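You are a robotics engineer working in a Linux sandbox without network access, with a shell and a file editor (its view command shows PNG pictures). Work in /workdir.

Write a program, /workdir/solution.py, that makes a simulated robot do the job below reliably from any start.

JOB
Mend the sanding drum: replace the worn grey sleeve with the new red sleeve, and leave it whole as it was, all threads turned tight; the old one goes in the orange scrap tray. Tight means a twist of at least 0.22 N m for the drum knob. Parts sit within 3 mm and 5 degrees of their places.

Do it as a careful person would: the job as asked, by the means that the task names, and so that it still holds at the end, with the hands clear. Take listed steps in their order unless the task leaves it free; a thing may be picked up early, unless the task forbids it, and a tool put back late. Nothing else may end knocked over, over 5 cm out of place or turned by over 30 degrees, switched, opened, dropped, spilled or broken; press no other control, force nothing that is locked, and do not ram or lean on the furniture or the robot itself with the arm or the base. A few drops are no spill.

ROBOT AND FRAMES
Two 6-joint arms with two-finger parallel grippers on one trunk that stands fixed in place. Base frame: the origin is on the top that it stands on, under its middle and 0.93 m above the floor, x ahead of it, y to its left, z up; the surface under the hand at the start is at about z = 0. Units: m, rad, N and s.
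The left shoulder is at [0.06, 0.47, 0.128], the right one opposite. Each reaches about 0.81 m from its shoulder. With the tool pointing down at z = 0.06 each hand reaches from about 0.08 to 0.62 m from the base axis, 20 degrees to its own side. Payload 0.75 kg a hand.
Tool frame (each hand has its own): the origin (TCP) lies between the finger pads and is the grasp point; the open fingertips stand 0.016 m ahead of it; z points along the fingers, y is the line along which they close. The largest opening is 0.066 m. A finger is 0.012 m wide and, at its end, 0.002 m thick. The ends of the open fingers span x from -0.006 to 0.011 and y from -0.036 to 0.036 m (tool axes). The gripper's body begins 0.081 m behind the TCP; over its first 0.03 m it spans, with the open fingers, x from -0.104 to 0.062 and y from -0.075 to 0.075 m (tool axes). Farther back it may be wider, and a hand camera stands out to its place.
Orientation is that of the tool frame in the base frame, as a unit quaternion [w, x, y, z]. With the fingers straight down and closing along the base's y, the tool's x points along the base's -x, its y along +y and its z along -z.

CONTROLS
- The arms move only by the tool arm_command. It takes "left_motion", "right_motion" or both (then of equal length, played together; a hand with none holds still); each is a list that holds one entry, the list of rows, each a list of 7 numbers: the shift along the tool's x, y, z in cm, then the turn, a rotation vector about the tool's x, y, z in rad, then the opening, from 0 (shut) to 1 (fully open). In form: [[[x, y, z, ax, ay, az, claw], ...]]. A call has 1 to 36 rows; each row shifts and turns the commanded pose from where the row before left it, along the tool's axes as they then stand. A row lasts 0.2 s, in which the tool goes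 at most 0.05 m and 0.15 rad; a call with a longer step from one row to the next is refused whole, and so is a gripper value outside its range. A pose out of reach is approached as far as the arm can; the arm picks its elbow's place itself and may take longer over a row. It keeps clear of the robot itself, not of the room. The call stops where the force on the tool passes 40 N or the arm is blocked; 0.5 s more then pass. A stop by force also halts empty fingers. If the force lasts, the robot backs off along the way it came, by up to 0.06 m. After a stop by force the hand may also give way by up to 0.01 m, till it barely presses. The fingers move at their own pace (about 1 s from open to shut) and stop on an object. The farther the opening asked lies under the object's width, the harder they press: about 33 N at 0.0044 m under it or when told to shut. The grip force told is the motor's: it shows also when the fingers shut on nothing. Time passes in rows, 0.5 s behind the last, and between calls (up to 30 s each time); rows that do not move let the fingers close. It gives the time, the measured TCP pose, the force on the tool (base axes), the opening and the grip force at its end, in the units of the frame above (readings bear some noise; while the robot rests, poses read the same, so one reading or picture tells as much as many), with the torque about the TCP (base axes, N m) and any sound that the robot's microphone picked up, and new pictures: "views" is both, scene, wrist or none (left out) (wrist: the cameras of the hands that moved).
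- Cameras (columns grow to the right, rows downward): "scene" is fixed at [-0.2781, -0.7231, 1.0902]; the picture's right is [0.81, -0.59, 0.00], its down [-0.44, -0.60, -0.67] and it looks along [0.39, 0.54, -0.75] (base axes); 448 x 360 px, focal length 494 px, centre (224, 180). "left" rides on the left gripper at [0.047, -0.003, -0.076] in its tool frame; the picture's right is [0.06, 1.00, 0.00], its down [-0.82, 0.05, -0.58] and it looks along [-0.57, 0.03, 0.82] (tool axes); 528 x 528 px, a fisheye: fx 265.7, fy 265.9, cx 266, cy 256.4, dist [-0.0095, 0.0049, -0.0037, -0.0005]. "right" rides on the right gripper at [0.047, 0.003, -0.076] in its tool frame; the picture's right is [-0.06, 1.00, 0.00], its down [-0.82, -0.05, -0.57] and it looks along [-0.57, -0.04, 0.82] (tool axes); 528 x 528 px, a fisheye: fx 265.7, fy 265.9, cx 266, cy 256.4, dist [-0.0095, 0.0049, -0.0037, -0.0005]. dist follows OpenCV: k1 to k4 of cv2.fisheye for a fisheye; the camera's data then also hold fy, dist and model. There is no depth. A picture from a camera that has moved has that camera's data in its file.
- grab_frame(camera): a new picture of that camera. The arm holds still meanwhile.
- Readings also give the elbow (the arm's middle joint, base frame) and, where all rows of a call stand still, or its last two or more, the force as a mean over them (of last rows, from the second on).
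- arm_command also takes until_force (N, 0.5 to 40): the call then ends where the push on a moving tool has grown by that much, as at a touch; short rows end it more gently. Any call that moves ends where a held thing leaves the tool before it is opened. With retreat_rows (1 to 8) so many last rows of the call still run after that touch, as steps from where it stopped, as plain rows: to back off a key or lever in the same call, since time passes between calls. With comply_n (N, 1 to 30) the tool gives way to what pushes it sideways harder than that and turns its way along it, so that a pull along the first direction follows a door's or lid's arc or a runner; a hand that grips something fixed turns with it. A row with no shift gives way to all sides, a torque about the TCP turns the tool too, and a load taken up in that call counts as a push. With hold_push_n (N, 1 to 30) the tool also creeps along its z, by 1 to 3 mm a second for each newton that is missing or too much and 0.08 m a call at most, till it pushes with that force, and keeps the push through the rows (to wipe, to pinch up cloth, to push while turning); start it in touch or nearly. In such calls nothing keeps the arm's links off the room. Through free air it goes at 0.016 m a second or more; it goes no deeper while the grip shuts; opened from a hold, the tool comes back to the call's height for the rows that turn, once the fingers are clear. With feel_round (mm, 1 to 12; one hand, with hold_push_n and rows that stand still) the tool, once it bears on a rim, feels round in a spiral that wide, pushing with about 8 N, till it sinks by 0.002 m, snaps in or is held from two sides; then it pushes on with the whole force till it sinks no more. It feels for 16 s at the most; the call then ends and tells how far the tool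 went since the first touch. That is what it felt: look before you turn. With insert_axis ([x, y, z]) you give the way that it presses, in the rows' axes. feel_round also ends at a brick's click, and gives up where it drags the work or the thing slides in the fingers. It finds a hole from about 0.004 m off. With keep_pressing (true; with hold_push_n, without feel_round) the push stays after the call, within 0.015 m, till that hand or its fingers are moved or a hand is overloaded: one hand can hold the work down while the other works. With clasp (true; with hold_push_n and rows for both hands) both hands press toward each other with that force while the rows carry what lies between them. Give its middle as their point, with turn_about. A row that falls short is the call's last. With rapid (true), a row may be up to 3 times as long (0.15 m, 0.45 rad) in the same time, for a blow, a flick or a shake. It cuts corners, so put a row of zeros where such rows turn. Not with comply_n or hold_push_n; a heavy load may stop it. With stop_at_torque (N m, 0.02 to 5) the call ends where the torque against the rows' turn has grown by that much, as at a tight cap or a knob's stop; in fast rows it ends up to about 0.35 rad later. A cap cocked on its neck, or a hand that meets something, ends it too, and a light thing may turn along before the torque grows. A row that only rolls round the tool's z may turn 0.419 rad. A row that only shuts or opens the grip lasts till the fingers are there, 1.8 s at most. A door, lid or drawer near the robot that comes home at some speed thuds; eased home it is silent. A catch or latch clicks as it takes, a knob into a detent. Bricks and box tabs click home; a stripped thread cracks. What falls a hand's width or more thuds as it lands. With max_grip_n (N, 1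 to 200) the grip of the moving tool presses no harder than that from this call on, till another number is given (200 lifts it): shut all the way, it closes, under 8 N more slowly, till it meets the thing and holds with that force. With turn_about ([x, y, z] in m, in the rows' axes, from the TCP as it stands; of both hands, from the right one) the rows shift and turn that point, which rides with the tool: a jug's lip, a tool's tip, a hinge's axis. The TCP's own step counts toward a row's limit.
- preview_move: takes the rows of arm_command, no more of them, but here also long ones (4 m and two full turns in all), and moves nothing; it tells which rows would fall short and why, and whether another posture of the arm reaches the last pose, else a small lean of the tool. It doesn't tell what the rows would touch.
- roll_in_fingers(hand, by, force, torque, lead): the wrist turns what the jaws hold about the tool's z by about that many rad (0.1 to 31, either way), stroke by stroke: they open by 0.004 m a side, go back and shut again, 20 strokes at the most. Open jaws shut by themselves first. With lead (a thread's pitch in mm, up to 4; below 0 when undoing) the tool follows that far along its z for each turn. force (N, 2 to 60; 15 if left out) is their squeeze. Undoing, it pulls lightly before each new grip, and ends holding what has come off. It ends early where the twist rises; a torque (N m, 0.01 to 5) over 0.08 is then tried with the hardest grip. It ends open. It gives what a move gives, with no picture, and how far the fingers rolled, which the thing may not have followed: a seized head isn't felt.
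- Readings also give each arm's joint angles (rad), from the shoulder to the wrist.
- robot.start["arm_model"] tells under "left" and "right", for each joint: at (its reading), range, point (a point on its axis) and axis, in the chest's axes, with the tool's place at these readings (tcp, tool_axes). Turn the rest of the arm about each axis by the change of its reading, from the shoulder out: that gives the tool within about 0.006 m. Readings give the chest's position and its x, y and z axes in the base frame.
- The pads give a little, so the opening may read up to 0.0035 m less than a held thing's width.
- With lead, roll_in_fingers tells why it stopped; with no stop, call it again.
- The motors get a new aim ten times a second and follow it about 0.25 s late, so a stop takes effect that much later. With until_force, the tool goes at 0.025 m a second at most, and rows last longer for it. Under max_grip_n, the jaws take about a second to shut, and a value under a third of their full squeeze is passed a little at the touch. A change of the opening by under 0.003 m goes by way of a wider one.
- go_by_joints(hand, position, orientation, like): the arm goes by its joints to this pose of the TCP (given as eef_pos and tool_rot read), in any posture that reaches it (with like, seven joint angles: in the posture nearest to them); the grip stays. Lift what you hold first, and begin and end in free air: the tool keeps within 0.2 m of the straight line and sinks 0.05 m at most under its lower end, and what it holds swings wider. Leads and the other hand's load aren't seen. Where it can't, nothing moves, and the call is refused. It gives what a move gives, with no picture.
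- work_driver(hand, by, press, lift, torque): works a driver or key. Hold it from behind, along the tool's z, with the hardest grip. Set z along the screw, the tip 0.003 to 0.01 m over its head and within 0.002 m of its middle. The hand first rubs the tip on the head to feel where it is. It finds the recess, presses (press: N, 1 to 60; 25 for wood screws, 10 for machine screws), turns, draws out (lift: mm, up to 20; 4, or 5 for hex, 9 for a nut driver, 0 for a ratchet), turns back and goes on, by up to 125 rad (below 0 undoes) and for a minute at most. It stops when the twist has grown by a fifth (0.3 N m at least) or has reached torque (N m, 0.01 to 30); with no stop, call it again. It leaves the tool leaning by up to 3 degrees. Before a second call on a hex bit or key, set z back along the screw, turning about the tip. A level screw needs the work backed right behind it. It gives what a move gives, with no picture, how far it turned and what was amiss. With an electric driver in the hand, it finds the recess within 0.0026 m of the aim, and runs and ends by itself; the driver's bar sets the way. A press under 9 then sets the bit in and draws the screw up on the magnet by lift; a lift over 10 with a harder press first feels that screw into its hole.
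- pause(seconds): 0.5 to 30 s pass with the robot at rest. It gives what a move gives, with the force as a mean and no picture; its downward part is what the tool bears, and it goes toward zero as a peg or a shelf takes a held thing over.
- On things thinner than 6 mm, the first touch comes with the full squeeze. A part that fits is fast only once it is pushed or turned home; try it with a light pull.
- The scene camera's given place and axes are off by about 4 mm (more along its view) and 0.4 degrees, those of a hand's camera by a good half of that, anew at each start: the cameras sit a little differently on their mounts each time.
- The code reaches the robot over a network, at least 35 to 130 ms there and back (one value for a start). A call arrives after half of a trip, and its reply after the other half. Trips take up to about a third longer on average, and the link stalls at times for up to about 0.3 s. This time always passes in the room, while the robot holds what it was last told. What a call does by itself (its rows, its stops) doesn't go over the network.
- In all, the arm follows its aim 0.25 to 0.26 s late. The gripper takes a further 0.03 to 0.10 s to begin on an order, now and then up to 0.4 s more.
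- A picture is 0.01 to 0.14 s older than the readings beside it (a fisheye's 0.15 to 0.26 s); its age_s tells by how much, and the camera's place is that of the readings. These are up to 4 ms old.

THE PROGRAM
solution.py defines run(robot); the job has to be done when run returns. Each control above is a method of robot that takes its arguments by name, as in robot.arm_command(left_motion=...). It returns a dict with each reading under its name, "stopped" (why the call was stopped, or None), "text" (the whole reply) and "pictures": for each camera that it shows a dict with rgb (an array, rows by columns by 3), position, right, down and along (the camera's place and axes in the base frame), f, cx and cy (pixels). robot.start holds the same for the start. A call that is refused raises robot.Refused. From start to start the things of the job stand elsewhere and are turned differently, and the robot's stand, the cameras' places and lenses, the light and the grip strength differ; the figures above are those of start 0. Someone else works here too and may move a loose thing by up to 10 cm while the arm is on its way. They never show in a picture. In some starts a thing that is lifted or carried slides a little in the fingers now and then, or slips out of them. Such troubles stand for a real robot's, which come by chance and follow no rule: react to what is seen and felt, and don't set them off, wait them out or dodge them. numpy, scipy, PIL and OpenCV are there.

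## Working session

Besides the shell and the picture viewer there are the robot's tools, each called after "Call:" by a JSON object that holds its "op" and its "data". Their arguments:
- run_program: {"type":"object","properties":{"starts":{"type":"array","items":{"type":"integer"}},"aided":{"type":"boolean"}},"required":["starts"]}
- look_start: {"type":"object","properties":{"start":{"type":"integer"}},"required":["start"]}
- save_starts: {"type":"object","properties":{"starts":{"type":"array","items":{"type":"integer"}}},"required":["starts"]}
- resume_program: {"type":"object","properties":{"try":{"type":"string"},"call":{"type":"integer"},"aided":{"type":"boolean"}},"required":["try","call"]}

Start 0 reads:
time: 0.0
left_eef_pos: [0.2681, 0.1125, 0.2862]
left_tool_rot: [-0.004, 0.001, 1.0, 0.005]
left_wrist_force: [-0.5, -0.4, 0.8]
left_torque: [0.02, -0.01, -0.01]
left_opening: 0.066
left_grasp_force: 0.1
left_joint angles: [1.044, 0.232, 0.0, 1.072, 0.0, 1.852, 1.042]
left_elbow: [0.1229, 0.3603, 0.4048]
right_eef_pos: [0.3149, -0.1629, 0.2867]
right_tool_rot: [-0.003, -0.001, 1.0, -0.004]
right_wrist_force: [-0.5, 0.0, 0.0]
right_torque: [-0.02, -0.02, 0.02]
right_opening: 0.0661
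right_grasp_force: 0.1
right_joint angles: [0.878, 0.175, 0.0, 1.15, 0.002, 1.827, 0.876]
right_elbow: [0.1292, -0.3858, 0.4133]
chest position: [0.0, 0.0, 0.1278]
chest axes: [[1.0, -0.0004, 0.0], [0.0004, 1.0, 0.0], [0.0, 0.0, 1.0]]
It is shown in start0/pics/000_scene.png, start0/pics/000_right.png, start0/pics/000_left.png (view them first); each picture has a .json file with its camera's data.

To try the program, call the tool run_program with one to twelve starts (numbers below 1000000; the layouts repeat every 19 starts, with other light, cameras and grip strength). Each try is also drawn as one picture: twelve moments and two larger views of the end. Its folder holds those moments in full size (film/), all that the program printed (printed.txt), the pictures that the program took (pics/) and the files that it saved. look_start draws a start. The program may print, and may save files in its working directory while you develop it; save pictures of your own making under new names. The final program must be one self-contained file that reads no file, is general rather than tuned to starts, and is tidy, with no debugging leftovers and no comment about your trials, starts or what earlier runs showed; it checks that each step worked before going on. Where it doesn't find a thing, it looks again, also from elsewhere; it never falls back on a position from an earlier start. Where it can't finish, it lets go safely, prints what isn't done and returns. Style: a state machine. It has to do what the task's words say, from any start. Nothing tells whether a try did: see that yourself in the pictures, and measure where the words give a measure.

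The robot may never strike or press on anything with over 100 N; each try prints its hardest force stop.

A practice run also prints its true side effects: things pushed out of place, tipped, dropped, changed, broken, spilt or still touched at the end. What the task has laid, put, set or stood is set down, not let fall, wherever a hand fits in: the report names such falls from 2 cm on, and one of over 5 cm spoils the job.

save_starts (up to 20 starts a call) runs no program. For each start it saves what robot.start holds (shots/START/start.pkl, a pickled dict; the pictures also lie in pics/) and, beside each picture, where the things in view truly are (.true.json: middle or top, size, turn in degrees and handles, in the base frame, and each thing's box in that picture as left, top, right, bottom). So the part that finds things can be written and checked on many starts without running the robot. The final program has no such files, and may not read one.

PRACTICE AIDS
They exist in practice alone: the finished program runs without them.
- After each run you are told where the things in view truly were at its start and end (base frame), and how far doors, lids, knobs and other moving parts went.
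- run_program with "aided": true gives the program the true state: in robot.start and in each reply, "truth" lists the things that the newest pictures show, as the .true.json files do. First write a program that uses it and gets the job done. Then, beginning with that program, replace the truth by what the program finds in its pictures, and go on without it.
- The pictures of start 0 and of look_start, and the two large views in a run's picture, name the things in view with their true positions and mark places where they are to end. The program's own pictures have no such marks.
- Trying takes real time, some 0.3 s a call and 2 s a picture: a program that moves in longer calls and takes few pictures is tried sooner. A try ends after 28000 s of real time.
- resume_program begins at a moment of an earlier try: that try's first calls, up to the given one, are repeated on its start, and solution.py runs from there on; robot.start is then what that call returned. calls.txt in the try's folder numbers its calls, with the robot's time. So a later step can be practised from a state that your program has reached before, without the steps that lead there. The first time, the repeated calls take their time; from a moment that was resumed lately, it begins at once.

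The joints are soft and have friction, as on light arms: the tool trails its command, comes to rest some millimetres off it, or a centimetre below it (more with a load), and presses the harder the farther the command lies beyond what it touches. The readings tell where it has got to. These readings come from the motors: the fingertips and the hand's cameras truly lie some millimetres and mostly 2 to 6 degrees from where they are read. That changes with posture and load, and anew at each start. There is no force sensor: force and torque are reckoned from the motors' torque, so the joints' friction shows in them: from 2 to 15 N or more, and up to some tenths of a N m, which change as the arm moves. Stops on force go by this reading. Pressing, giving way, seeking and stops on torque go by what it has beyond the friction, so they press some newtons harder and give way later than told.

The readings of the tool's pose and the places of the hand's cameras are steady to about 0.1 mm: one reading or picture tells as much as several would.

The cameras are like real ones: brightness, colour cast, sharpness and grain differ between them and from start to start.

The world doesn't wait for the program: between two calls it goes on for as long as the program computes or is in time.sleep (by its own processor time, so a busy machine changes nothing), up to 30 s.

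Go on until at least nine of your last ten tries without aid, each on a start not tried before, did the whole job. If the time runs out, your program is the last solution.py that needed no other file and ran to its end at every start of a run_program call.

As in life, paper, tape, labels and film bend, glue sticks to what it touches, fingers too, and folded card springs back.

```bash
cd /workdir; ls -laR . | head -50; cat start0/pics/*.json; nproc; python3 -c "import cv2, scipy, numpy; print(cv2.__version__, scipy.__version__, numpy.__version__)"; pip list 2>/dev/null
```

```text
.:
total 16
drwxr-xr-x  4 agent agent 4096 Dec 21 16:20 .
drwxr-xr-x 22 root  root  4096 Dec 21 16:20 ..
drwxr-xr-x  2 agent agent 4096 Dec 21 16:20 pics
drwxr-xr-x  3 agent agent 4096 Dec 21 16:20 start0

./pics:
total 8
drwxr-xr-x 2 agent agent 4096 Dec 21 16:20 .
drwxr-xr-x 4 agent agent 4096 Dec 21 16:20 ..

./start0:
total 12
drwxr-xr-x 3 agent agent 4096 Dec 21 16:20 .
drwxr-xr-x 4 agent agent 4096 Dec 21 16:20 ..
drwxr-xr-x 2 agent agent 4096 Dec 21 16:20 pics

./start0/pics:
total 948
drwxr-xr-x 2 agent agent   4096 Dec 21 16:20 .
drwxr-xr-x 3 agent agent   4096 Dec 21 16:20 ..
-rw-r--r-- 1 agent agent    276 Jan  1  1970 000_left.json
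-rw-r--r-- 1 agent agent 326593 Jan  1  1970 000_left.png
-rw-r--r-- 1 agent agent    279 Jan  1  1970 000_right.json
-rw-r--r-- 1 agent agent 342891 Jan  1  1970 000_right.png
-rw-r--r-- 1 agent agent    200 Jan  1  1970 000_scene.json
-rw-r--r-- 1 agent agent 278110 Jan  1  1970 000_scene.png
{"position": [0.2209, 0.1095, 0.3615], "right": [-0.0568, 0.9983, 0.0127], "down": [0.8203, 0.0394, 0.5705], "along": [0.5691, 0.0428, -0.8212], "f": 265.7, "cx": 266.0, "cy": 256.4, "fy": 265.9, "dist": [-0.0095, 0.0049, -0.0037, -0.0005], "model": "fisheye", "age_s": 0.196}{"position": [0.2676, -0.1598, 0.3624], "right": [0.0605, 0.9982, -0.0062], "down": [0.8206, -0.0462, 0.5697], "along": [0.5682, -0.0397, -0.8219], "f": 265.7, "cx": 266.0, "cy": 256.4, "fy": 265.9, "dist": [-0.0095, 0.0049, -0.0037, -0.0005], "model": "fisheye", "age_s": 0.255}{"position": [-0.2781, -0.7231, 1.0902], "right": [0.8074, -0.5899, 0.0], "down": [-0.4398, -0.6019, -0.6665], "along": [0.3932, 0.5382, -0.7455], "f": 494.5, "cx": 224.0, "cy": 180.0, "age_s": 0.107}2
4.12.0 1.16.1 2.3.5
```

View /workdir/start0/pics/000_scene.png

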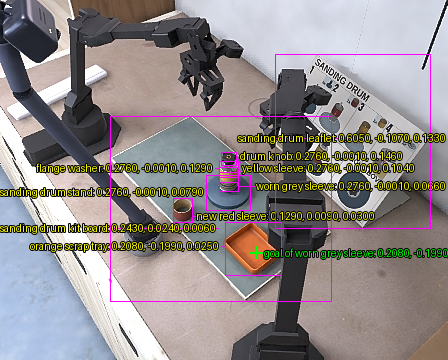

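View /workdir/start0/pics/000_right.png

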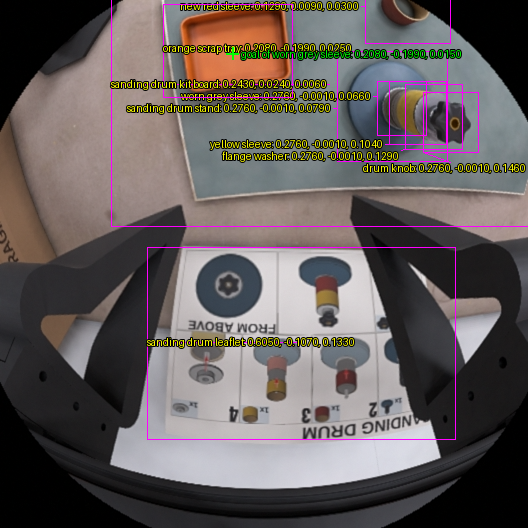

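View /workdir/start0/pics/000_left.png

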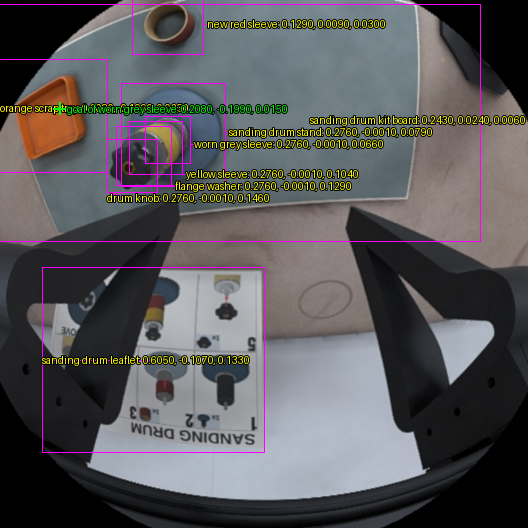

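Call:
{"op": "save_starts", "data": {"starts": [0,1,2,3,4,5,6,7,8,9,10,11,12,13,14,15,16,17,18]}}

```text
shots/0: start.pkl, pics/000_scene.true.json, pics/000_right.true.json, pics/000_left.true.json
shots/1: start.pkl, pics/000_scene.true.json, pics/000_right.true.json, pics/000_left.true.json
shots/2: start.pkl, pics/000_scene.true.json, pics/000_right.true.json, pics/000_left.true.json
shots/3: start.pkl, pics/000_scene.true.json, pics/000_right.true.json, pics/000_left.true.json
shots/4: start.pkl, pics/000_scene.true.json, pics/000_right.true.json, pics/000_left.true.json
shots/5: start.pkl, pics/000_scene.true.json, pics/000_right.true.json, pics/000_left.true.json
shots/6: start.pkl, pics/000_scene.true.json, pics/000_right.true.json, pics/000_left.true.json
shots/7: start.pkl, pics/000_scene.true.json, pics/000_right.true.json, pics/000_left.true.json
shots/8: start.pkl, pics/000_scene.true.json, pics/000_right.true.json, pics/000_left.true.json
shots/9: start.pkl, pics/000_scene.true.json, pics/000_right.true.json, pics/000_left.true.json
shots/10: start.pkl, pics/000_scene.true.json, pics/000_right.true.json, pics/000_left.true.json
shots/11: start.pkl, pics/000_scene.true.json, pics/000_right.true.json, pics/000_left.true.json
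shots/12: start.pkl, pics/000_scene.true.json, pics/000_right.true.json, pics/000_left.true.json
shots/13: start.pkl, pics/000_scene.true.json, pics/000_right.true.json, pics/000_left.true.json
shots/14: start.pkl, pics/000_scene.true.json, pics/000_right.true.json, pics/000_left.true.json
shots/15: start.pkl, pics/000_scene.true.json, pics/000_right.true.json, pics/000_left.true.json
shots/16: start.pkl, pics/000_scene.true.json, pics/000_right.true.json, pics/000_left.true.json
shots/17: start.pkl, pics/000_scene.true.json, pics/000_right.true.json, pics/000_left.true.json
shots/18: start.pkl, pics/000_scene.true.json, pics/000_right.true.json, pics/000_left.true.json
```

```bash
cd /workdir; ls shots/0 shots/0/pics; cat shots/0/pics/000_scene.true.json; echo; python3 -c "
import pickle
d=pickle.load(open('shots/0/start.pkl','rb'))
for k,v in d.items():
    if k=='pictures':
        for c,p in v.items(): print(c,{a:(b if a!='rgb' else b.shape) for a,b in p.items()})
    else: print(k,':',v)
"
```

```text
shots/0:
pics
start.pkl

shots/0/pics:
000_left.json
000_left.png
000_left.true.json
000_right.json
000_right.png
000_right.true.json
000_scene.json
000_scene.png
000_scene.true.json
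{"time_s": 0.0, "things": [{"name": "sanding drum stand", "centre": [0.276, -0.001, 0.079], "size": [0.124, 0.124, 0.135], "yaw": -52.0, "tilt": 0, "foot_top_z": [0.011, 0.146], "box": [206, 175, 250, 210]}, {"name": "new red sleeve", "centre": [0.129, 0.009, 0.03], "size": [0.051, 0.051, 0.038], "yaw": 23.0, "tilt": 0, "foot_top_z": [0.011, 0.049], "box": [173, 198, 192, 222]}, {"name": "yellow sleeve", "centre": [0.276, -0.001, 0.104], "size": [0.051, 0.051, 0.038], "yaw": -52.0, "tilt": 0, "foot_top_z": [0.085, 0.123], "box": [219, 167, 238, 182]}, {"name": "flange washer", "centre": [0.276, -0.001, 0.129], "size": [0.051, 0.051, 0.012], "yaw": -52.0, "tilt": 0, "foot_top_z": [0.123, 0.135], "box": [219, 161, 238, 172]}, {"name": "drum knob", "centre": [0.276, -0.001, 0.146], "size": [0.041, 0.036, 0.023], "yaw": -52.0, "tilt": 0, "foot_top_z": [0.135, 0.158], "box": [221, 152, 236, 165]}, {"name": "worn grey sleeve", "centre": [0.276, -0.001, 0.066], "size": [0.051, 0.051, 0.038], "yaw": -52.0, "tilt": 0, "foot_top_z": [0.047, 0.085], "box": [219, 177, 238, 191]}, {"name": "scrap", "top": [0.208, -0.199, 0.015], "size": [0.114, 0.094], "yaw": -86.0}, {"name": "orange scrap tray", "centre": [0.208, -0.199, 0.025], "size": [0.12, 0.1, 0.028], "yaw": -86.0, "tilt": 0, "foot_top_z": [0.011, 0.039], "box": [225, 222, 281, 275]}, {"name": "sanding drum kit board", "centre": [0.243, 0.024, 0.006], "size": [0.62, 0.31, 0.011], "yaw": -86.0, "tilt": 0, "foot_top_z": [0.0, 0.011], "box": [110, 116, 331, 301]}, {"name": "sanding drum leaflet", "centre": [0.605, -0.107, 0.133], "size": [0.42, 0.193, 0.265], "yaw": -92.0, "tilt": 0, "foot_top_z": [0.0, 0.265], "box": [275, 54, 430, 228]}]}
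stopped : None
text : time: 0.0
left_eef_pos: [0.2681, 0.1125, 0.2862]
left_tool_rot: [-0.004, 0.001, 1.0, 0.005]
left_wrist_force: [-0.5, -0.4, 0.8]
left_torque: [0.02, -0.01, -0.01]
left_opening: 0.066
left_grasp_force: 0.1
left_joint angles: [1.044, 0.232, 0.0, 1.072, 0.0, 1.852, 1.042]
left_elbow: [0.1229, 0.3603, 0.4048]
right_eef_pos: [0.3149, -0.1629, 0.2867]
right_tool_rot: [-0.003, -0.001, 1.0, -0.004]
right_wrist_force: [-0.5, 0.0, 0.0]
right_torque: [-0.02, -0.02, 0.02]
right_opening: 0.0661
right_grasp_force: 0.1
right_joint angles: [0.878, 0.175, 0.0, 1.15, 0.002, 1.827, 0.876]
right_elbow: [0.1292, -0.3858, 0.4133]
chest position: [0.0, 0.0, 0.1278]
chest axes: [[1.0, -0.0004, 0.0], [0.0004, 1.0, 0.0], [0.0, 0.0, 1.0]]
time : 0.0
left_eef_pos : [0.2681, 0.1125, 0.2862]
left_tool_rot : [-0.004, 0.001, 1.0, 0.005]
left_wrist_force : [-0.5, -0.4, 0.8]
left_torque : [0.02, -0.01, -0.01]
left_opening : 0.066
left_grasp_force : 0.1
left_joint angles : [1.044, 0.232, 0.0, 1.072, 0.0, 1.852, 1.042]
left_elbow : [0.1229, 0.3603, 0.4048]
right_eef_pos : [0.3149, -0.1629, 0.2867]
right_tool_rot : [-0.003, -0.001, 1.0, -0.004]
right_wrist_force : [-0.5, 0.0, 0.0]
right_torque : [-0.02, -0.02, 0.02]
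right_opening : 0.0661
right_grasp_force : 0.1
right_joint angles : [0.878, 0.175, 0.0, 1.15, 0.002, 1.827, 0.876]
right_elbow : [0.1292, -0.3858, 0.4133]
chest position : [0.0, 0.0, 0.1278]
chest axes : [[1.0, -0.0004, 0.0], [0.0004, 1.0, 0.0], [0.0, 0.0, 1.0]]
scene {'position': array([-0.2781, -0.7231,  1.0902]), 'right': array([ 0.8074, -0.5899,  0.    ]), 'down': array([-0.4398, -0.6019, -0.6665]), 'along': array([ 0.3932,  0.5382, -0.7455]), 'f': 494.5, 'cx': 224.0, 'cy': 180.0, 'age_s': 0.107, 'rgb': (360, 448, 3)}
right {'position': array([ 0.2676, -0.1598,  0.3624]), 'right': array([ 0.0605,  0.9982, -0.0062]), 'down': array([ 0.8206, -0.0462,  0.5697]), 'along': array([ 0.5682, -0.0397, -0.8219]), 'f': 265.7, 'cx': 266.0, 'cy': 256.4, 'fy': 265.9, 'dist': array([-0.0095,  0.0049, -0.0037, -0.0005]), 'model': 'fisheye', 'age_s': 0.255, 'rgb': (528, 528, 3)}
left {'position': array([0.2209, 0.1095, 0.3615]), 'right': array([-0.0568,  0.9983,  0.0127]), 'down': array([0.8203, 0.0394, 0.5705]), 'along': array([ 0.5691,  0.0428, -0.8212]), 'f': 265.7, 'cx': 266.0, 'cy': 256.4, 'fy': 265.9, 'dist': array([-0.0095,  0.0049, -0.0037, -0.0005]), 'model': 'fisheye', 'age_s': 0.196, 'rgb': (528, 528, 3)}
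arm_model : {'left': {'at': [1.04371, 0.23143, 0.0, 1.07128, 0.00087, 1.85179, 1.04231], 'range': [[-3.05433, 3.05433], [-1.81514, 1.22173], [0.0, 0.0], [0.03491, 3.10669], [-3.05433, 3.05433], [-1.8326, 2.19911], [-3.05433, 3.05433]], 'point': [[0.06, 0.47, -0.048], [0.06, 0.47, 0.0], [0.06, 0.47, 0.0], [0.1238, 0.3604, 0.2784], [0.2208, 0.1937, 0.3313], [0.2693, 0.1104, 0.3578], [0.2685, 0.1115, 0.2531]], 'axis': [[0.0, 0.0, -1.0], [0.8643, 0.503, 0.0], [0.0, 0.0, 0.0], [0.8643, 0.503, 0.0], [-0.485, 0.8334, -0.2649], [0.8644, 0.5028, -0.0008], [0.0072, -0.0108, 0.9999]], 'slides': [False, False, False, False, False, False, False], 'tcp': [0.2679, 0.1125, 0.1581], 'tool_axes': [[-1.0, 0.0008, 0.0064], [0.0008, 0.9999, 0.0108], [-0.0064, 0.0108, -0.9999]]}, 'right': {'at': [0.8779, 0.17383, 0.0, 1.1507, 0.00122, 1.82806, 0.87581], 'range': [[-3.05433, 3.05433], [-1.81514, 1.22173], [0.0, 0.0], [0.03491, 3.10669], [-3.05433, 3.05433], [-1.8326, 2.19911], [-3.05433, 3.05433]], 'point': [[0.06, -0.47, -0.048], [0.06, -0.47, 0.0], [0.06, -0.47, 0.0], [0.1306, -0.385, 0.2852], [0.2545, -0.2357, 0.334], [0.3165, -0.1611, 0.3584], [0.3156, -0.1619, 0.2536]], 'axis': [[0.0, 0.0, 1.0], [-0.7693, 0.6388, 0.0], [0.0, 0.0, 0.0], [-0.7693, 0.6388, 0.0], [0.6196, 0.7461, 0.2438], [-0.7695, 0.6386, 0.0012], [-0.0079, -0.0076, -0.9999]], 'slides': [False, False, False, False, False, False, False], 'tcp': [0.315, -0.1626, 0.1586], 'tool_axes': [[-1.0, -0.0016, 0.0072], [-0.0016, 1.0, -0.0076], [-0.0072, -0.0076, -0.9999]]}}
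```

```bash
cd /workdir; mkdir -p dev; cat > dev/tab.py <<'E'
import json,pickle,numpy as np
for s in range(19):
    T={}
    for c in ['scene','left','right']:
        for t in json.load(open(f'shots/{s}/pics/000_{c}.true.json'))['things']: T[t['name']]=t
    d=pickle.load(open(f'shots/{s}/start.pkl','rb'))
    print('---',s, d['left_eef_pos'], d['right_eef_pos'], d['pictures']['scene']['position'], d['pictures']['scene']['f'], d['chest position'], d['arm_model']['left']['point'][1])
    for n,t in T.items():
        print('   ',n,t.get('centre',t.get('top')),t['size'],t['yaw'],t.get('foot_top_z'))
E
python3 dev/tab.py
```

```text
--- 0 [0.2681, 0.1125, 0.2862] [0.3149, -0.1629, 0.2867] [-0.2781 -0.7231  1.0902] 494.5 [0.0, 0.0, 0.1278] [0.06, 0.47, 0.0]
    sanding drum stand [0.276, -0.001, 0.079] [0.124, 0.124, 0.135] -52.0 [0.011, 0.146]
    new red sleeve [0.129, 0.009, 0.03] [0.051, 0.051, 0.038] 23.0 [0.011, 0.049]
    yellow sleeve [0.276, -0.001, 0.104] [0.051, 0.051, 0.038] -52.0 [0.085, 0.123]
    flange washer [0.276, -0.001, 0.129] [0.051, 0.051, 0.012] -52.0 [0.123, 0.135]
    drum knob [0.276, -0.001, 0.146] [0.041, 0.036, 0.023] -52.0 [0.135, 0.158]
    worn grey sleeve [0.276, -0.001, 0.066] [0.051, 0.051, 0.038] -52.0 [0.047, 0.085]
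    scrap [0.208, -0.199, 0.015] [0.114, 0.094] -86.0 None
    orange scrap tray [0.208, -0.199, 0.025] [0.12, 0.1, 0.028] -86.0 [0.011, 0.039]
    sanding drum kit board [0.243, 0.024, 0.006] [0.62, 0.31, 0.011] -86.0 [0.0, 0.011]
    sanding drum leaflet [0.605, -0.107, 0.133] [0.42, 0.193, 0.265] -92.0 [0.0, 0.265]
--- 1 [0.3975, 0.47, 0.2829] [0.4003, -0.4489, 0.2873] [-0.1073  0.6615  0.7821] 374.3 [0.0001, -0.0, 0.1281] [0.06, 0.47, 0.0]
    sanding drum stand [0.221, -0.091, 0.079] [0.124, 0.124, 0.135] -101.0 [0.011, 0.146]
    new red sleeve [0.211, 0.148, 0.03] [0.051, 0.051, 0.038] -43.0 [0.011, 0.049]
    yellow sleeve [0.221, -0.091, 0.104] [0.051, 0.051, 0.038] -101.0 [0.085, 0.123]
    flange washer [0.221, -0.091, 0.129] [0.051, 0.051, 0.012] -101.0 [0.123, 0.135]
    drum knob [0.221, -0.091, 0.146] [0.041, 0.036, 0.023] -101.0 [0.135, 0.158]
    worn grey sleeve [0.221, -0.091, 0.066] [0.051, 0.051, 0.038] -101.0 [0.047, 0.085]
    scrap [0.211, -0.271, 0.015] [0.114, 0.094] -97.0 None
    long cardboard box [0.34, -0.68, 0.1] [0.76, 0.18, 0.2] -178.0 [0.0, 0.2]
    orange scrap tray [0.211, -0.271, 0.025] [0.12, 0.1, 0.028] -97.0 [0.011, 0.039]
--- 2 [0.2688, 0.1109, 0.2865] [0.3238, -0.1441, 0.2863] [0.2058 0.7325 0.6504] 452.3 [0.0, -0.0001, 0.128] [0.06, 0.47, 0.0]
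    sanding drum stand [0.374, -0.027, 0.079] [0.124, 0.124, 0.135] -107.0 [0.011, 0.146]
    new red sleeve [0.278, 0.154, 0.03] [0.051, 0.051, 0.038] -12.0 [0.011, 0.049]
    yellow sleeve [0.374, -0.027, 0.104] [0.051, 0.051, 0.038] -107.0 [0.085, 0.123]
    flange washer [0.374, -0.027, 0.129] [0.051, 0.051, 0.012] -107.0 [0.123, 0.135]
    drum knob [0.374, -0.027, 0.146] [0.041, 0.036, 0.023] -107.0 [0.135, 0.158]
    worn grey sleeve [0.374, -0.027, 0.066] [0.051, 0.051, 0.038] -107.0 [0.047, 0.085]
    scrap [0.257, -0.238, 0.015] [0.114, 0.094] -97.0 None
    orange scrap tray [0.257, -0.238, 0.025] [0.12, 0.1, 0.028] -97.0 [0.011, 0.039]
    sanding drum kit board [0.333, -0.026, 0.006] [0.62, 0.31, 0.011] -97.0 [0.0, 0.011]
    sanding drum leaflet [0.676, 0.099, 0.133] [0.42, 0.193, 0.265] -91.0 [0.0, 0.265]
--- 3 [0.3969, 0.4702, 0.2815] [0.3046, -0.1815, 0.287] [-0.6381  1.1691  1.0138] 494.5 [-0.0001, 0.0, 0.128] [0.06, 0.47, 0.0]
    sanding drum stand [0.266, -0.056, 0.079] [0.124, 0.124, 0.135] -89.0 [0.011, 0.146]
    new red sleeve [0.264, 0.087, 0.03] [0.051, 0.051, 0.038] -26.0 [0.011, 0.049]
    yellow sleeve [0.266, -0.056, 0.104] [0.051, 0.051, 0.038] -89.0 [0.085, 0.123]
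    flange washer [0.266, -0.056, 0.129] [0.051, 0.051, 0.012] -89.0 [0.123, 0.135]
    drum knob [0.266, -0.056, 0.146] [0.041, 0.036, 0.023] -89.0 [0.135, 0.158]
    worn grey sleeve [0.266, -0.056, 0.066] [0.051, 0.051, 0.038] -89.0 [0.047, 0.085]
    scrap [0.264, -0.213, 0.015] [0.114, 0.094] -82.0 None
    orange scrap tray [0.264, -0.213, 0.025] [0.12, 0.1, 0.028] -82.0 [0.011, 0.039]
    sanding drum kit board [0.283, 0.012, 0.006] [0.62, 0.31, 0.011] -82.0 [0.0, 0.011]
    sanding drum leaflet [0.64, -0.02, 0.133] [0.42, 0.193, 0.265] -96.0 [0.0, 0.265]
--- 4 [0.2929, 0.1999, 0.2869] [0.2862, -0.0478, 0.2848] [-0.0223  0.3986  0.8428] 450.2 [-0.0001, -0.0, 0.1278] [0.06, 0.47, 0.0]
    sanding drum stand [0.353, 0.065, 0.079] [0.124, 0.124, 0.135] -94.0 [0.011, 0.146]
    new red sleeve [0.347, 0.196, 0.03] [0.051, 0.051, 0.038] -123.0 [0.011, 0.049]
    yellow sleeve [0.353, 0.065, 0.104] [0.051, 0.051, 0.038] -94.0 [0.085, 0.123]
    flange washer [0.353, 0.065, 0.129] [0.051, 0.051, 0.012] -94.0 [0.123, 0.135]
    drum knob [0.353, 0.065, 0.146] [0.041, 0.036, 0.023] -94.0 [0.135, 0.158]
    worn grey sleeve [0.353, 0.065, 0.066] [0.051, 0.051, 0.038] -94.0 [0.047, 0.085]
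    scrap [0.289, -0.147, 0.015] [0.114, 0.094] -83.0 None
    orange scrap tray [0.289, -0.147, 0.025] [0.12, 0.1, 0.028] -83.0 [0.011, 0.039]
    sanding drum kit board [0.314, 0.077, 0.006] [0.62, 0.31, 0.011] -83.0 [0.0, 0.011]
    sanding drum leaflet [0.654, 0.038, 0.133] [0.42, 0.193, 0.265] -92.0 [0.0, 0.265]
--- 5 [0.3967, 0.4704, 0.2839] [0.3311, -0.4229, 0.2879] [-0.1519 -0.7615  1.1075] 494.5 [0.0, -0.0001, 0.1281] [0.06, 0.47, 0.0]
    sanding drum stand [0.38, -0.182, 0.079] [0.124, 0.124, 0.135] -129.0 [0.011, 0.146]
    new red sleeve [0.399, 0.028, 0.03] [0.051, 0.051, 0.038] -110.0 [0.011, 0.049]
    yellow sleeve [0.38, -0.182, 0.104] [0.051, 0.051, 0.038] -129.0 [0.085, 0.123]
    flange washer [0.38, -0.182, 0.129] [0.051, 0.051, 0.012] -129.0 [0.123, 0.135]
    drum knob [0.38, -0.182, 0.146] [0.041, 0.036, 0.023] -129.0 [0.135, 0.158]
    worn grey sleeve [0.38, -0.182, 0.066] [0.051, 0.051, 0.038] -129.0 [0.047, 0.085]
    scrap [0.342, -0.36, 0.015] [0.114, 0.094] -83.0 None
    orange scrap tray [0.342, -0.36, 0.025] [0.12, 0.1, 0.028] -83.0 [0.011, 0.039]
    spare bar lamp [0.177, 0.667, 0.011] [0.36, 0.07, 0.022] -172.0 [0.0, 0.022]
    sanding drum kit board [0.367, -0.136, 0.006] [0.62, 0.31, 0.011] -83.0 [0.0, 0.011]
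    long cardboard box [0.39, -0.78, 0.1] [0.76, 0.18, 0.2] -178.0 [0.0, 0.2]
--- 6 [0.3004, 0.4701, 0.3263] [0.3073, -0.2845, 0.335] [-0.3067  0.6387  0.6889] 460.1 [-0.0001, 0.0001, 0.128] [0.06, 0.47, 0.0]
    sanding drum stand [0.318, -0.123, 0.079] [0.124, 0.124, 0.135] -45.0 [0.011, 0.146]
    new red sleeve [0.17, 0.162, 0.03] [0.051, 0.051, 0.038] -125.0 [0.011, 0.049]
    yellow sleeve [0.318, -0.123, 0.104] [0.051, 0.051, 0.038] -45.0 [0.085, 0.123]
    flange washer [0.318, -0.123, 0.129] [0.051, 0.051, 0.012] -45.0 [0.123, 0.135]
    drum knob [0.318, -0.123, 0.146] [0.041, 0.036, 0.023] -45.0 [0.135, 0.158]
    worn grey sleeve [0.318, -0.123, 0.066] [0.051, 0.051, 0.038] -45.0 [0.047, 0.085]
    scrap [0.213, -0.283, 0.015] [0.114, 0.094] -92.0 None
    orange scrap tray [0.213, -0.283, 0.025] [0.12, 0.1, 0.028] -92.0 [0.011, 0.039]
    sanding drum kit board [0.269, -0.065, 0.006] [0.62, 0.31, 0.011] -92.0 [0.0, 0.011]
    spare bar lamp [0.128, 0.717, 0.011] [0.36, 0.07, 0.022] -172.0 [0.0, 0.022]
--- 7 [0.2734, 0.099, 0.2864] [0.2704, -0.1049, 0.2859] [ 0.1989 -0.7266  0.6331] 465.7 [-0.0001, -0.0, 0.1279] [0.06, 0.47, 0.0]
    sanding drum stand [0.273, 0.013, 0.079] [0.124, 0.124, 0.135] -82.0 [0.011, 0.146]
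    new red sleeve [0.212, 0.158, 0.03] [0.051, 0.051, 0.038] -149.0 [0.011, 0.049]
    yellow sleeve [0.273, 0.013, 0.104] [0.051, 0.051, 0.038] -82.0 [0.085, 0.123]
    flange washer [0.273, 0.013, 0.129] [0.051, 0.051, 0.012] -82.0 [0.123, 0.135]
    drum knob [0.273, 0.013, 0.146] [0.041, 0.036, 0.023] -82.0 [0.135, 0.158]
    worn grey sleeve [0.273, 0.013, 0.066] [0.051, 0.051, 0.038] -82.0 [0.047, 0.085]
    scrap [0.264, -0.173, 0.015] [0.114, 0.094] -88.0 None
    orange scrap tray [0.264, -0.173, 0.025] [0.12, 0.1, 0.028] -88.0 [0.011, 0.039]
    sanding drum kit board [0.305, 0.049, 0.006] [0.62, 0.31, 0.011] -88.0 [0.0, 0.011]
    sanding drum leaflet [0.614, -0.033, 0.133] [0.42, 0.193, 0.265] -82.0 [0.0, 0.265]
--- 8 [0.3967, 0.4697, 0.2833] [0.3448, -0.3511, 0.2879] [-0.1418  0.4972  0.9277] 494.5 [-0.0002, 0.0, 0.1282] [0.06, 0.47, 0.0]
    sanding drum stand [0.275, -0.12, 0.079] [0.124, 0.124, 0.135] -110.0 [0.011, 0.146]
    new red sleeve [0.18, 0.129, 0.03] [0.051, 0.051, 0.038] -148.0 [0.011, 0.049]
    yellow sleeve [0.275, -0.12, 0.104] [0.051, 0.051, 0.038] -110.0 [0.085, 0.123]
    flange washer [0.275, -0.12, 0.129] [0.051, 0.051, 0.012] -110.0 [0.123, 0.135]
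    drum knob [0.275, -0.12, 0.146] [0.041, 0.036, 0.023] -110.0 [0.135, 0.158]
    worn grey sleeve [0.275, -0.12, 0.066] [0.051, 0.051, 0.038] -110.0 [0.047, 0.085]
    scrap [0.207, -0.277, 0.015] [0.114, 0.094] -92.0 None
    orange scrap tray [0.207, -0.277, 0.025] [0.12, 0.1, 0.028] -92.0 [0.011, 0.039]
    sanding drum kit board [0.264, -0.058, 0.006] [0.62, 0.31, 0.011] -92.0 [0.0, 0.011]
    long cardboard box [0.34, -0.73, 0.1] [0.76, 0.18, 0.2] -178.0 [0.0, 0.2]
--- 9 [0.2808, 0.0744, 0.2854] [0.2878, -0.2055, 0.2875] [-0.1026  0.3404  0.9173] 441.0 [0.0001, 0.0002, 0.1281] [0.06, 0.47, 0.0]
    sanding drum stand [0.282, -0.033, 0.079] [0.124, 0.124, 0.135] -87.0 [0.011, 0.146]
    new red sleeve [0.171, 0.103, 0.03] [0.051, 0.051, 0.038] 110.0 [0.011, 0.049]
    yellow sleeve [0.282, -0.033, 0.104] [0.051, 0.051, 0.038] -87.0 [0.085, 0.123]
    flange washer [0.282, -0.033, 0.129] [0.051, 0.051, 0.012] -87.0 [0.123, 0.135]
    drum knob [0.282, -0.033, 0.146] [0.041, 0.036, 0.023] -87.0 [0.135, 0.158]
    worn grey sleeve [0.282, -0.033, 0.066] [0.051, 0.051, 0.038] -87.0 [0.047, 0.085]
    scrap [0.254, -0.205, 0.015] [0.114, 0.094] -84.0 None
    orange scrap tray [0.254, -0.205, 0.025] [0.12, 0.1, 0.028] -84.0 [0.011, 0.039]
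    sanding drum kit board [0.28, 0.019, 0.006] [0.62, 0.31, 0.011] -84.0 [0.0, 0.011]
    sanding drum leaflet [0.631, 0.073, 0.133] [0.42, 0.193, 0.265] -86.0 [0.0, 0.265]
--- 10 [0.27, 0.1065, 0.2866] [0.2743, -0.0951, 0.2854] [-0.0769  0.3058  0.8823] 447.5 [0.0001, -0.0001, 0.1281] [0.06, 0.47, 0.0]
    sanding drum stand [0.257, 0.017, 0.079] [0.124, 0.124, 0.135] -87.0 [0.011, 0.146]
    new red sleeve [0.308, 0.153, 0.03] [0.051, 0.051, 0.038] -76.0 [0.011, 0.049]
    yellow sleeve [0.257, 0.017, 0.104] [0.051, 0.051, 0.038] -87.0 [0.085, 0.123]
    flange washer [0.257, 0.017, 0.129] [0.051, 0.051, 0.012] -87.0 [0.123, 0.135]
    drum knob [0.257, 0.017, 0.146] [0.041, 0.036, 0.023] -87.0 [0.135, 0.158]
    worn grey sleeve [0.257, 0.017, 0.066] [0.051, 0.051, 0.038] -87.0 [0.047, 0.085]
    scrap [0.283, -0.172, 0.015] [0.114, 0.094] -81.0 None
    orange scrap tray [0.283, -0.172, 0.025] [0.12, 0.1, 0.028] -81.0 [0.011, 0.039]
    sanding drum kit board [0.296, 0.053, 0.006] [0.62, 0.31, 0.011] -81.0 [0.0, 0.011]
    sanding drum leaflet [0.645, 0.062, 0.133] [0.42, 0.193, 0.265] -86.0 [0.0, 0.265]
--- 11 [0.2573, 0.1344, 0.3081] [0.3227, -0.1465, 0.2859] [-0.1495 -0.5325  0.7221] 457.0 [0.0001, -0.0, 0.1281] [0.06, 0.47, 0.0]
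    sanding drum stand [0.289, -0.001, 0.079] [0.124, 0.124, 0.135] -73.0 [0.011, 0.146]
    new red sleeve [0.182, 0.222, 0.03] [0.051, 0.051, 0.038] -8.0 [0.011, 0.049]
    yellow sleeve [0.289, -0.001, 0.104] [0.051, 0.051, 0.038] -73.0 [0.085, 0.123]
    flange washer [0.289, -0.001, 0.129] [0.051, 0.051, 0.012] -73.0 [0.123, 0.135]
    drum knob [0.289, -0.001, 0.146] [0.041, 0.036, 0.023] -73.0 [0.135, 0.158]
    worn grey sleeve [0.289, -0.001, 0.066] [0.051, 0.051, 0.038] -73.0 [0.047, 0.085]
    scrap [0.213, -0.189, 0.015] [0.114, 0.094] -95.0 None
    orange scrap tray [0.213, -0.189, 0.025] [0.12, 0.1, 0.028] -95.0 [0.011, 0.039]
    sanding drum kit board [0.281, 0.026, 0.006] [0.62, 0.31, 0.011] -95.0 [0.0, 0.011]
    sanding drum leaflet [0.591, -0.021, 0.133] [0.42, 0.193, 0.265] -86.0 [0.0, 0.265]
--- 12 [0.3008, 0.4697, 0.3266] [0.2507, -0.3354, 0.368] [ 0.1529 -0.7532  0.7523] 428.6 [0.0001, 0.0001, 0.1281] [0.06, 0.47, 0.0]
    sanding drum stand [0.224, -0.118, 0.079] [0.124, 0.124, 0.135] -98.0 [0.011, 0.146]
    new red sleeve [0.256, 0.152, 0.03] [0.051, 0.051, 0.038] -68.0 [0.011, 0.049]
    yellow sleeve [0.224, -0.118, 0.104] [0.051, 0.051, 0.038] -98.0 [0.085, 0.123]
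    flange washer [0.224, -0.118, 0.129] [0.051, 0.051, 0.012] -98.0 [0.123, 0.135]
    drum knob [0.224, -0.118, 0.146] [0.041, 0.036, 0.023] -98.0 [0.135, 0.158]
    worn grey sleeve [0.224, -0.118, 0.066] [0.051, 0.051, 0.038] -98.0 [0.047, 0.085]
    scrap [0.209, -0.282, 0.015] [0.114, 0.094] -86.0 None
    orange scrap tray [0.209, -0.282, 0.025] [0.12, 0.1, 0.028] -86.0 [0.011, 0.039]
    spare bar lamp [0.128, 0.667, 0.011] [0.36, 0.07, 0.022] -172.0 [0.0, 0.022]
--- 13 [0.2817, 0.0717, 0.286] [0.3064, -0.1784, 0.2867] [-0.0495  0.338   0.8837] 494.5 [-0.0001, -0.0, 0.1279] [0.06, 0.47, 0.0]
    sanding drum stand [0.34, -0.064, 0.079] [0.124, 0.124, 0.135] -90.0 [0.011, 0.146]
    new red sleeve [0.243, 0.068, 0.03] [0.051, 0.051, 0.038] 22.0 [0.011, 0.049]
    yellow sleeve [0.34, -0.064, 0.104] [0.051, 0.051, 0.038] -90.0 [0.085, 0.123]
    flange washer [0.34, -0.064, 0.129] [0.051, 0.051, 0.012] -90.0 [0.123, 0.135]
    drum knob [0.34, -0.064, 0.146] [0.041, 0.036, 0.023] -90.0 [0.135, 0.158]
    worn grey sleeve [0.34, -0.064, 0.066] [0.051, 0.051, 0.038] -90.0 [0.047, 0.085]
    scrap [0.179, -0.062, 0.015] [0.114, 0.094] 106.0 None
    sanding drum kit board [0.283, -0.036, 0.006] [0.62, 0.31, 0.011] -83.0 [0.0, 0.011]
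    orange scrap tray [0.179, -0.062, 0.025] [0.12, 0.1, 0.028] 106.0 [0.011, 0.039]
    sanding drum leaflet [0.626, -0.099, 0.133] [0.42, 0.193, 0.265] -90.0 [0.0, 0.265]
--- 14 [0.2855, 0.053, 0.2854] [0.2935, -0.1981, 0.2876] [-0.2675  0.6335  1.0346] 494.5 [-0.0, -0.0, 0.1279] [0.06, 0.47, 0.0]
    sanding drum stand [0.264, -0.058, 0.079] [0.124, 0.124, 0.135] -112.0 [0.011, 0.146]
    new red sleeve [0.236, 0.162, 0.03] [0.051, 0.051, 0.038] -115.0 [0.011, 0.049]
    yellow sleeve [0.264, -0.058, 0.104] [0.051, 0.051, 0.038] -112.0 [0.085, 0.123]
    flange washer [0.264, -0.058, 0.129] [0.051, 0.051, 0.012] -112.0 [0.123, 0.135]
    drum knob [0.264, -0.058, 0.146] [0.041, 0.036, 0.023] -112.0 [0.135, 0.158]
    worn grey sleeve [0.264, -0.058, 0.066] [0.051, 0.051, 0.038] -112.0 [0.047, 0.085]
    scrap [0.186, -0.258, 0.015] [0.114, 0.094] -94.0 None
    orange scrap tray [0.186, -0.258, 0.025] [0.12, 0.1, 0.028] -94.0 [0.011, 0.039]
    sanding drum kit board [0.25, -0.042, 0.006] [0.62, 0.31, 0.011] -94.0 [0.0, 0.011]
    sanding drum leaflet [0.578, -0.146, 0.133] [0.42, 0.193, 0.265] -94.0 [0.0, 0.265]
--- 15 [0.2667, 0.115, 0.3077] [0.2754, -0.0906, 0.2868] [-0.2842  0.4041  0.6626] 494.5 [0.0, -0.0, 0.128] [0.06, 0.47, 0.0]
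    sanding drum stand [0.283, 0.025, 0.079] [0.124, 0.124, 0.135] -77.0 [0.011, 0.146]
    new red sleeve [0.321, 0.188, 0.03] [0.051, 0.051, 0.038] -46.0 [0.011, 0.049]
    yellow sleeve [0.283, 0.025, 0.104] [0.051, 0.051, 0.038] -77.0 [0.085, 0.123]
    flange washer [0.283, 0.025, 0.129] [0.051, 0.051, 0.012] -77.0 [0.123, 0.135]
    drum knob [0.283, 0.025, 0.146] [0.041, 0.036, 0.023] -77.0 [0.135, 0.158]
    worn grey sleeve [0.283, 0.025, 0.066] [0.051, 0.051, 0.038] -77.0 [0.047, 0.085]
    scrap [0.221, -0.171, 0.015] [0.114, 0.094] -94.0 None
    orange scrap tray [0.221, -0.171, 0.025] [0.12, 0.1, 0.028] -94.0 [0.011, 0.039]
    sanding drum kit board [0.286, 0.045, 0.006] [0.62, 0.31, 0.011] -94.0 [0.0, 0.011]
    sanding drum leaflet [0.65, 0.01, 0.133] [0.42, 0.193, 0.265] -79.0 [0.0, 0.265]
--- 16 [0.3108, 0.1711, 0.2863] [0.2847, -0.0574, 0.2856] [-0.1802  0.4721  0.7195] 488.6 [-0.0, -0.0, 0.1282] [0.06, 0.47, 0.0]
    sanding drum stand [0.371, 0.067, 0.079] [0.124, 0.124, 0.135] -86.0 [0.011, 0.146]
    new red sleeve [0.221, 0.134, 0.03] [0.051, 0.051, 0.038] -113.0 [0.011, 0.049]
    yellow sleeve [0.371, 0.067, 0.104] [0.051, 0.051, 0.038] -86.0 [0.085, 0.123]
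    flange washer [0.371, 0.067, 0.129] [0.051, 0.051, 0.012] -86.0 [0.123, 0.135]
    drum knob [0.371, 0.067, 0.146] [0.041, 0.036, 0.023] -86.0 [0.135, 0.158]
    worn grey sleeve [0.371, 0.067, 0.066] [0.051, 0.051, 0.038] -86.0 [0.047, 0.085]
    scrap [0.294, -0.164, 0.015] [0.114, 0.094] -89.0 None
    orange scrap tray [0.294, -0.164, 0.025] [0.12, 0.1, 0.028] -89.0 [0.011, 0.039]
    sanding drum kit board [0.341, 0.057, 0.006] [0.62, 0.31, 0.011] -89.0 [0.0, 0.011]
    sanding drum leaflet [0.663, 0.013, 0.133] [0.42, 0.193, 0.265] -91.0 [0.0, 0.265]
--- 17 [0.2781, 0.0837, 0.2861] [0.2932, -0.1986, 0.2869] [-0.3257  0.4417  0.3573] 494.5 [-0.0, 0.0, 0.1279] [0.06, 0.47, 0.0]
    sanding drum stand [0.294, -0.045, 0.079] [0.124, 0.124, 0.135] -44.0 [0.011, 0.146]
    new red sleeve [0.292, 0.13, 0.03] [0.051, 0.051, 0.038] 103.0 [0.011, 0.049]
    yellow sleeve [0.294, -0.045, 0.104] [0.051, 0.051, 0.038] -44.0 [0.085, 0.123]
    flange washer [0.294, -0.045, 0.129] [0.051, 0.051, 0.012] -44.0 [0.123, 0.135]
    drum knob [0.294, -0.045, 0.146] [0.041, 0.036, 0.023] -44.0 [0.135, 0.158]
    worn grey sleeve [0.294, -0.045, 0.066] [0.051, 0.051, 0.038] -44.0 [0.047, 0.085]
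    scrap [0.285, -0.233, 0.015] [0.114, 0.094] -78.0 None
    orange scrap tray [0.285, -0.233, 0.025] [0.12, 0.1, 0.028] -78.0 [0.011, 0.039]
    sanding drum kit board [0.287, -0.007, 0.006] [0.62, 0.31, 0.011] -78.0 [0.0, 0.011]
    sanding drum leaflet [0.68, -0.111, 0.133] [0.42, 0.193, 0.265] -84.0 [0.0, 0.265]
--- 18 [0.283, 0.0656, 0.2852] [0.2859, -0.209, 0.2875] [-0.3736  0.5547  0.3584] 444.9 [-0.0001, 0.0001, 0.128] [0.06, 0.47, 0.0]
    sanding drum stand [0.174, -0.021, 0.079] [0.124, 0.124, 0.135] -65.0 [0.011, 0.146]
    new red sleeve [0.216, 0.162, 0.03] [0.051, 0.051, 0.038] -40.0 [0.011, 0.049]
    yellow sleeve [0.174, -0.021, 0.104] [0.051, 0.051, 0.038] -65.0 [0.085, 0.123]
    flange washer [0.174, -0.021, 0.129] [0.051, 0.051, 0.012] -65.0 [0.123, 0.135]
    drum knob [0.174, -0.021, 0.146] [0.041, 0.036, 0.023] -65.0 [0.135, 0.158]
    worn grey sleeve [0.174, -0.021, 0.066] [0.051, 0.051, 0.038] -65.0 [0.047, 0.085]
    scrap [0.225, -0.27, 0.015] [0.114, 0.094] -84.0 None
    orange scrap tray [0.225, -0.27, 0.025] [0.12, 0.1, 0.028] -84.0 [0.011, 0.039]
    sanding drum kit board [0.25, -0.046, 0.006] [0.62, 0.31, 0.011] -84.0 [0.0, 0.011]
    sanding drum leaflet [0.603, 0.036, 0.133] [0.42, 0.193, 0.265] -90.0 [0.0, 0.265]
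```

```bash
cd /workdir; cat > dev/mont.py <<'E'
import pickle,numpy as np,cv2
ims=[]
for s in range(19):
    d=pickle.load(open(f'shots/{s}/start.pkl','rb'))
    im=d['pictures']['scene']['rgb'][:,:,::-1].copy()
    cv2.putText(im,str(s),(5,25),0,0.9,(0,0,255),2)
    ims.append(im)
ims.append(ims[0]*0)
for k in range(2):
    sub=(ims[k*12:(k+1)*12]+[ims[-1]]*12)[:12]
    cv2.imwrite(f'dev/m{k}.png',np.vstack([np.hstack(sub[i*4:i*4+4]) for i in range(3 if k==0 else 2)]))
E
python3 dev/mont.py
```

```text
(no output)
```

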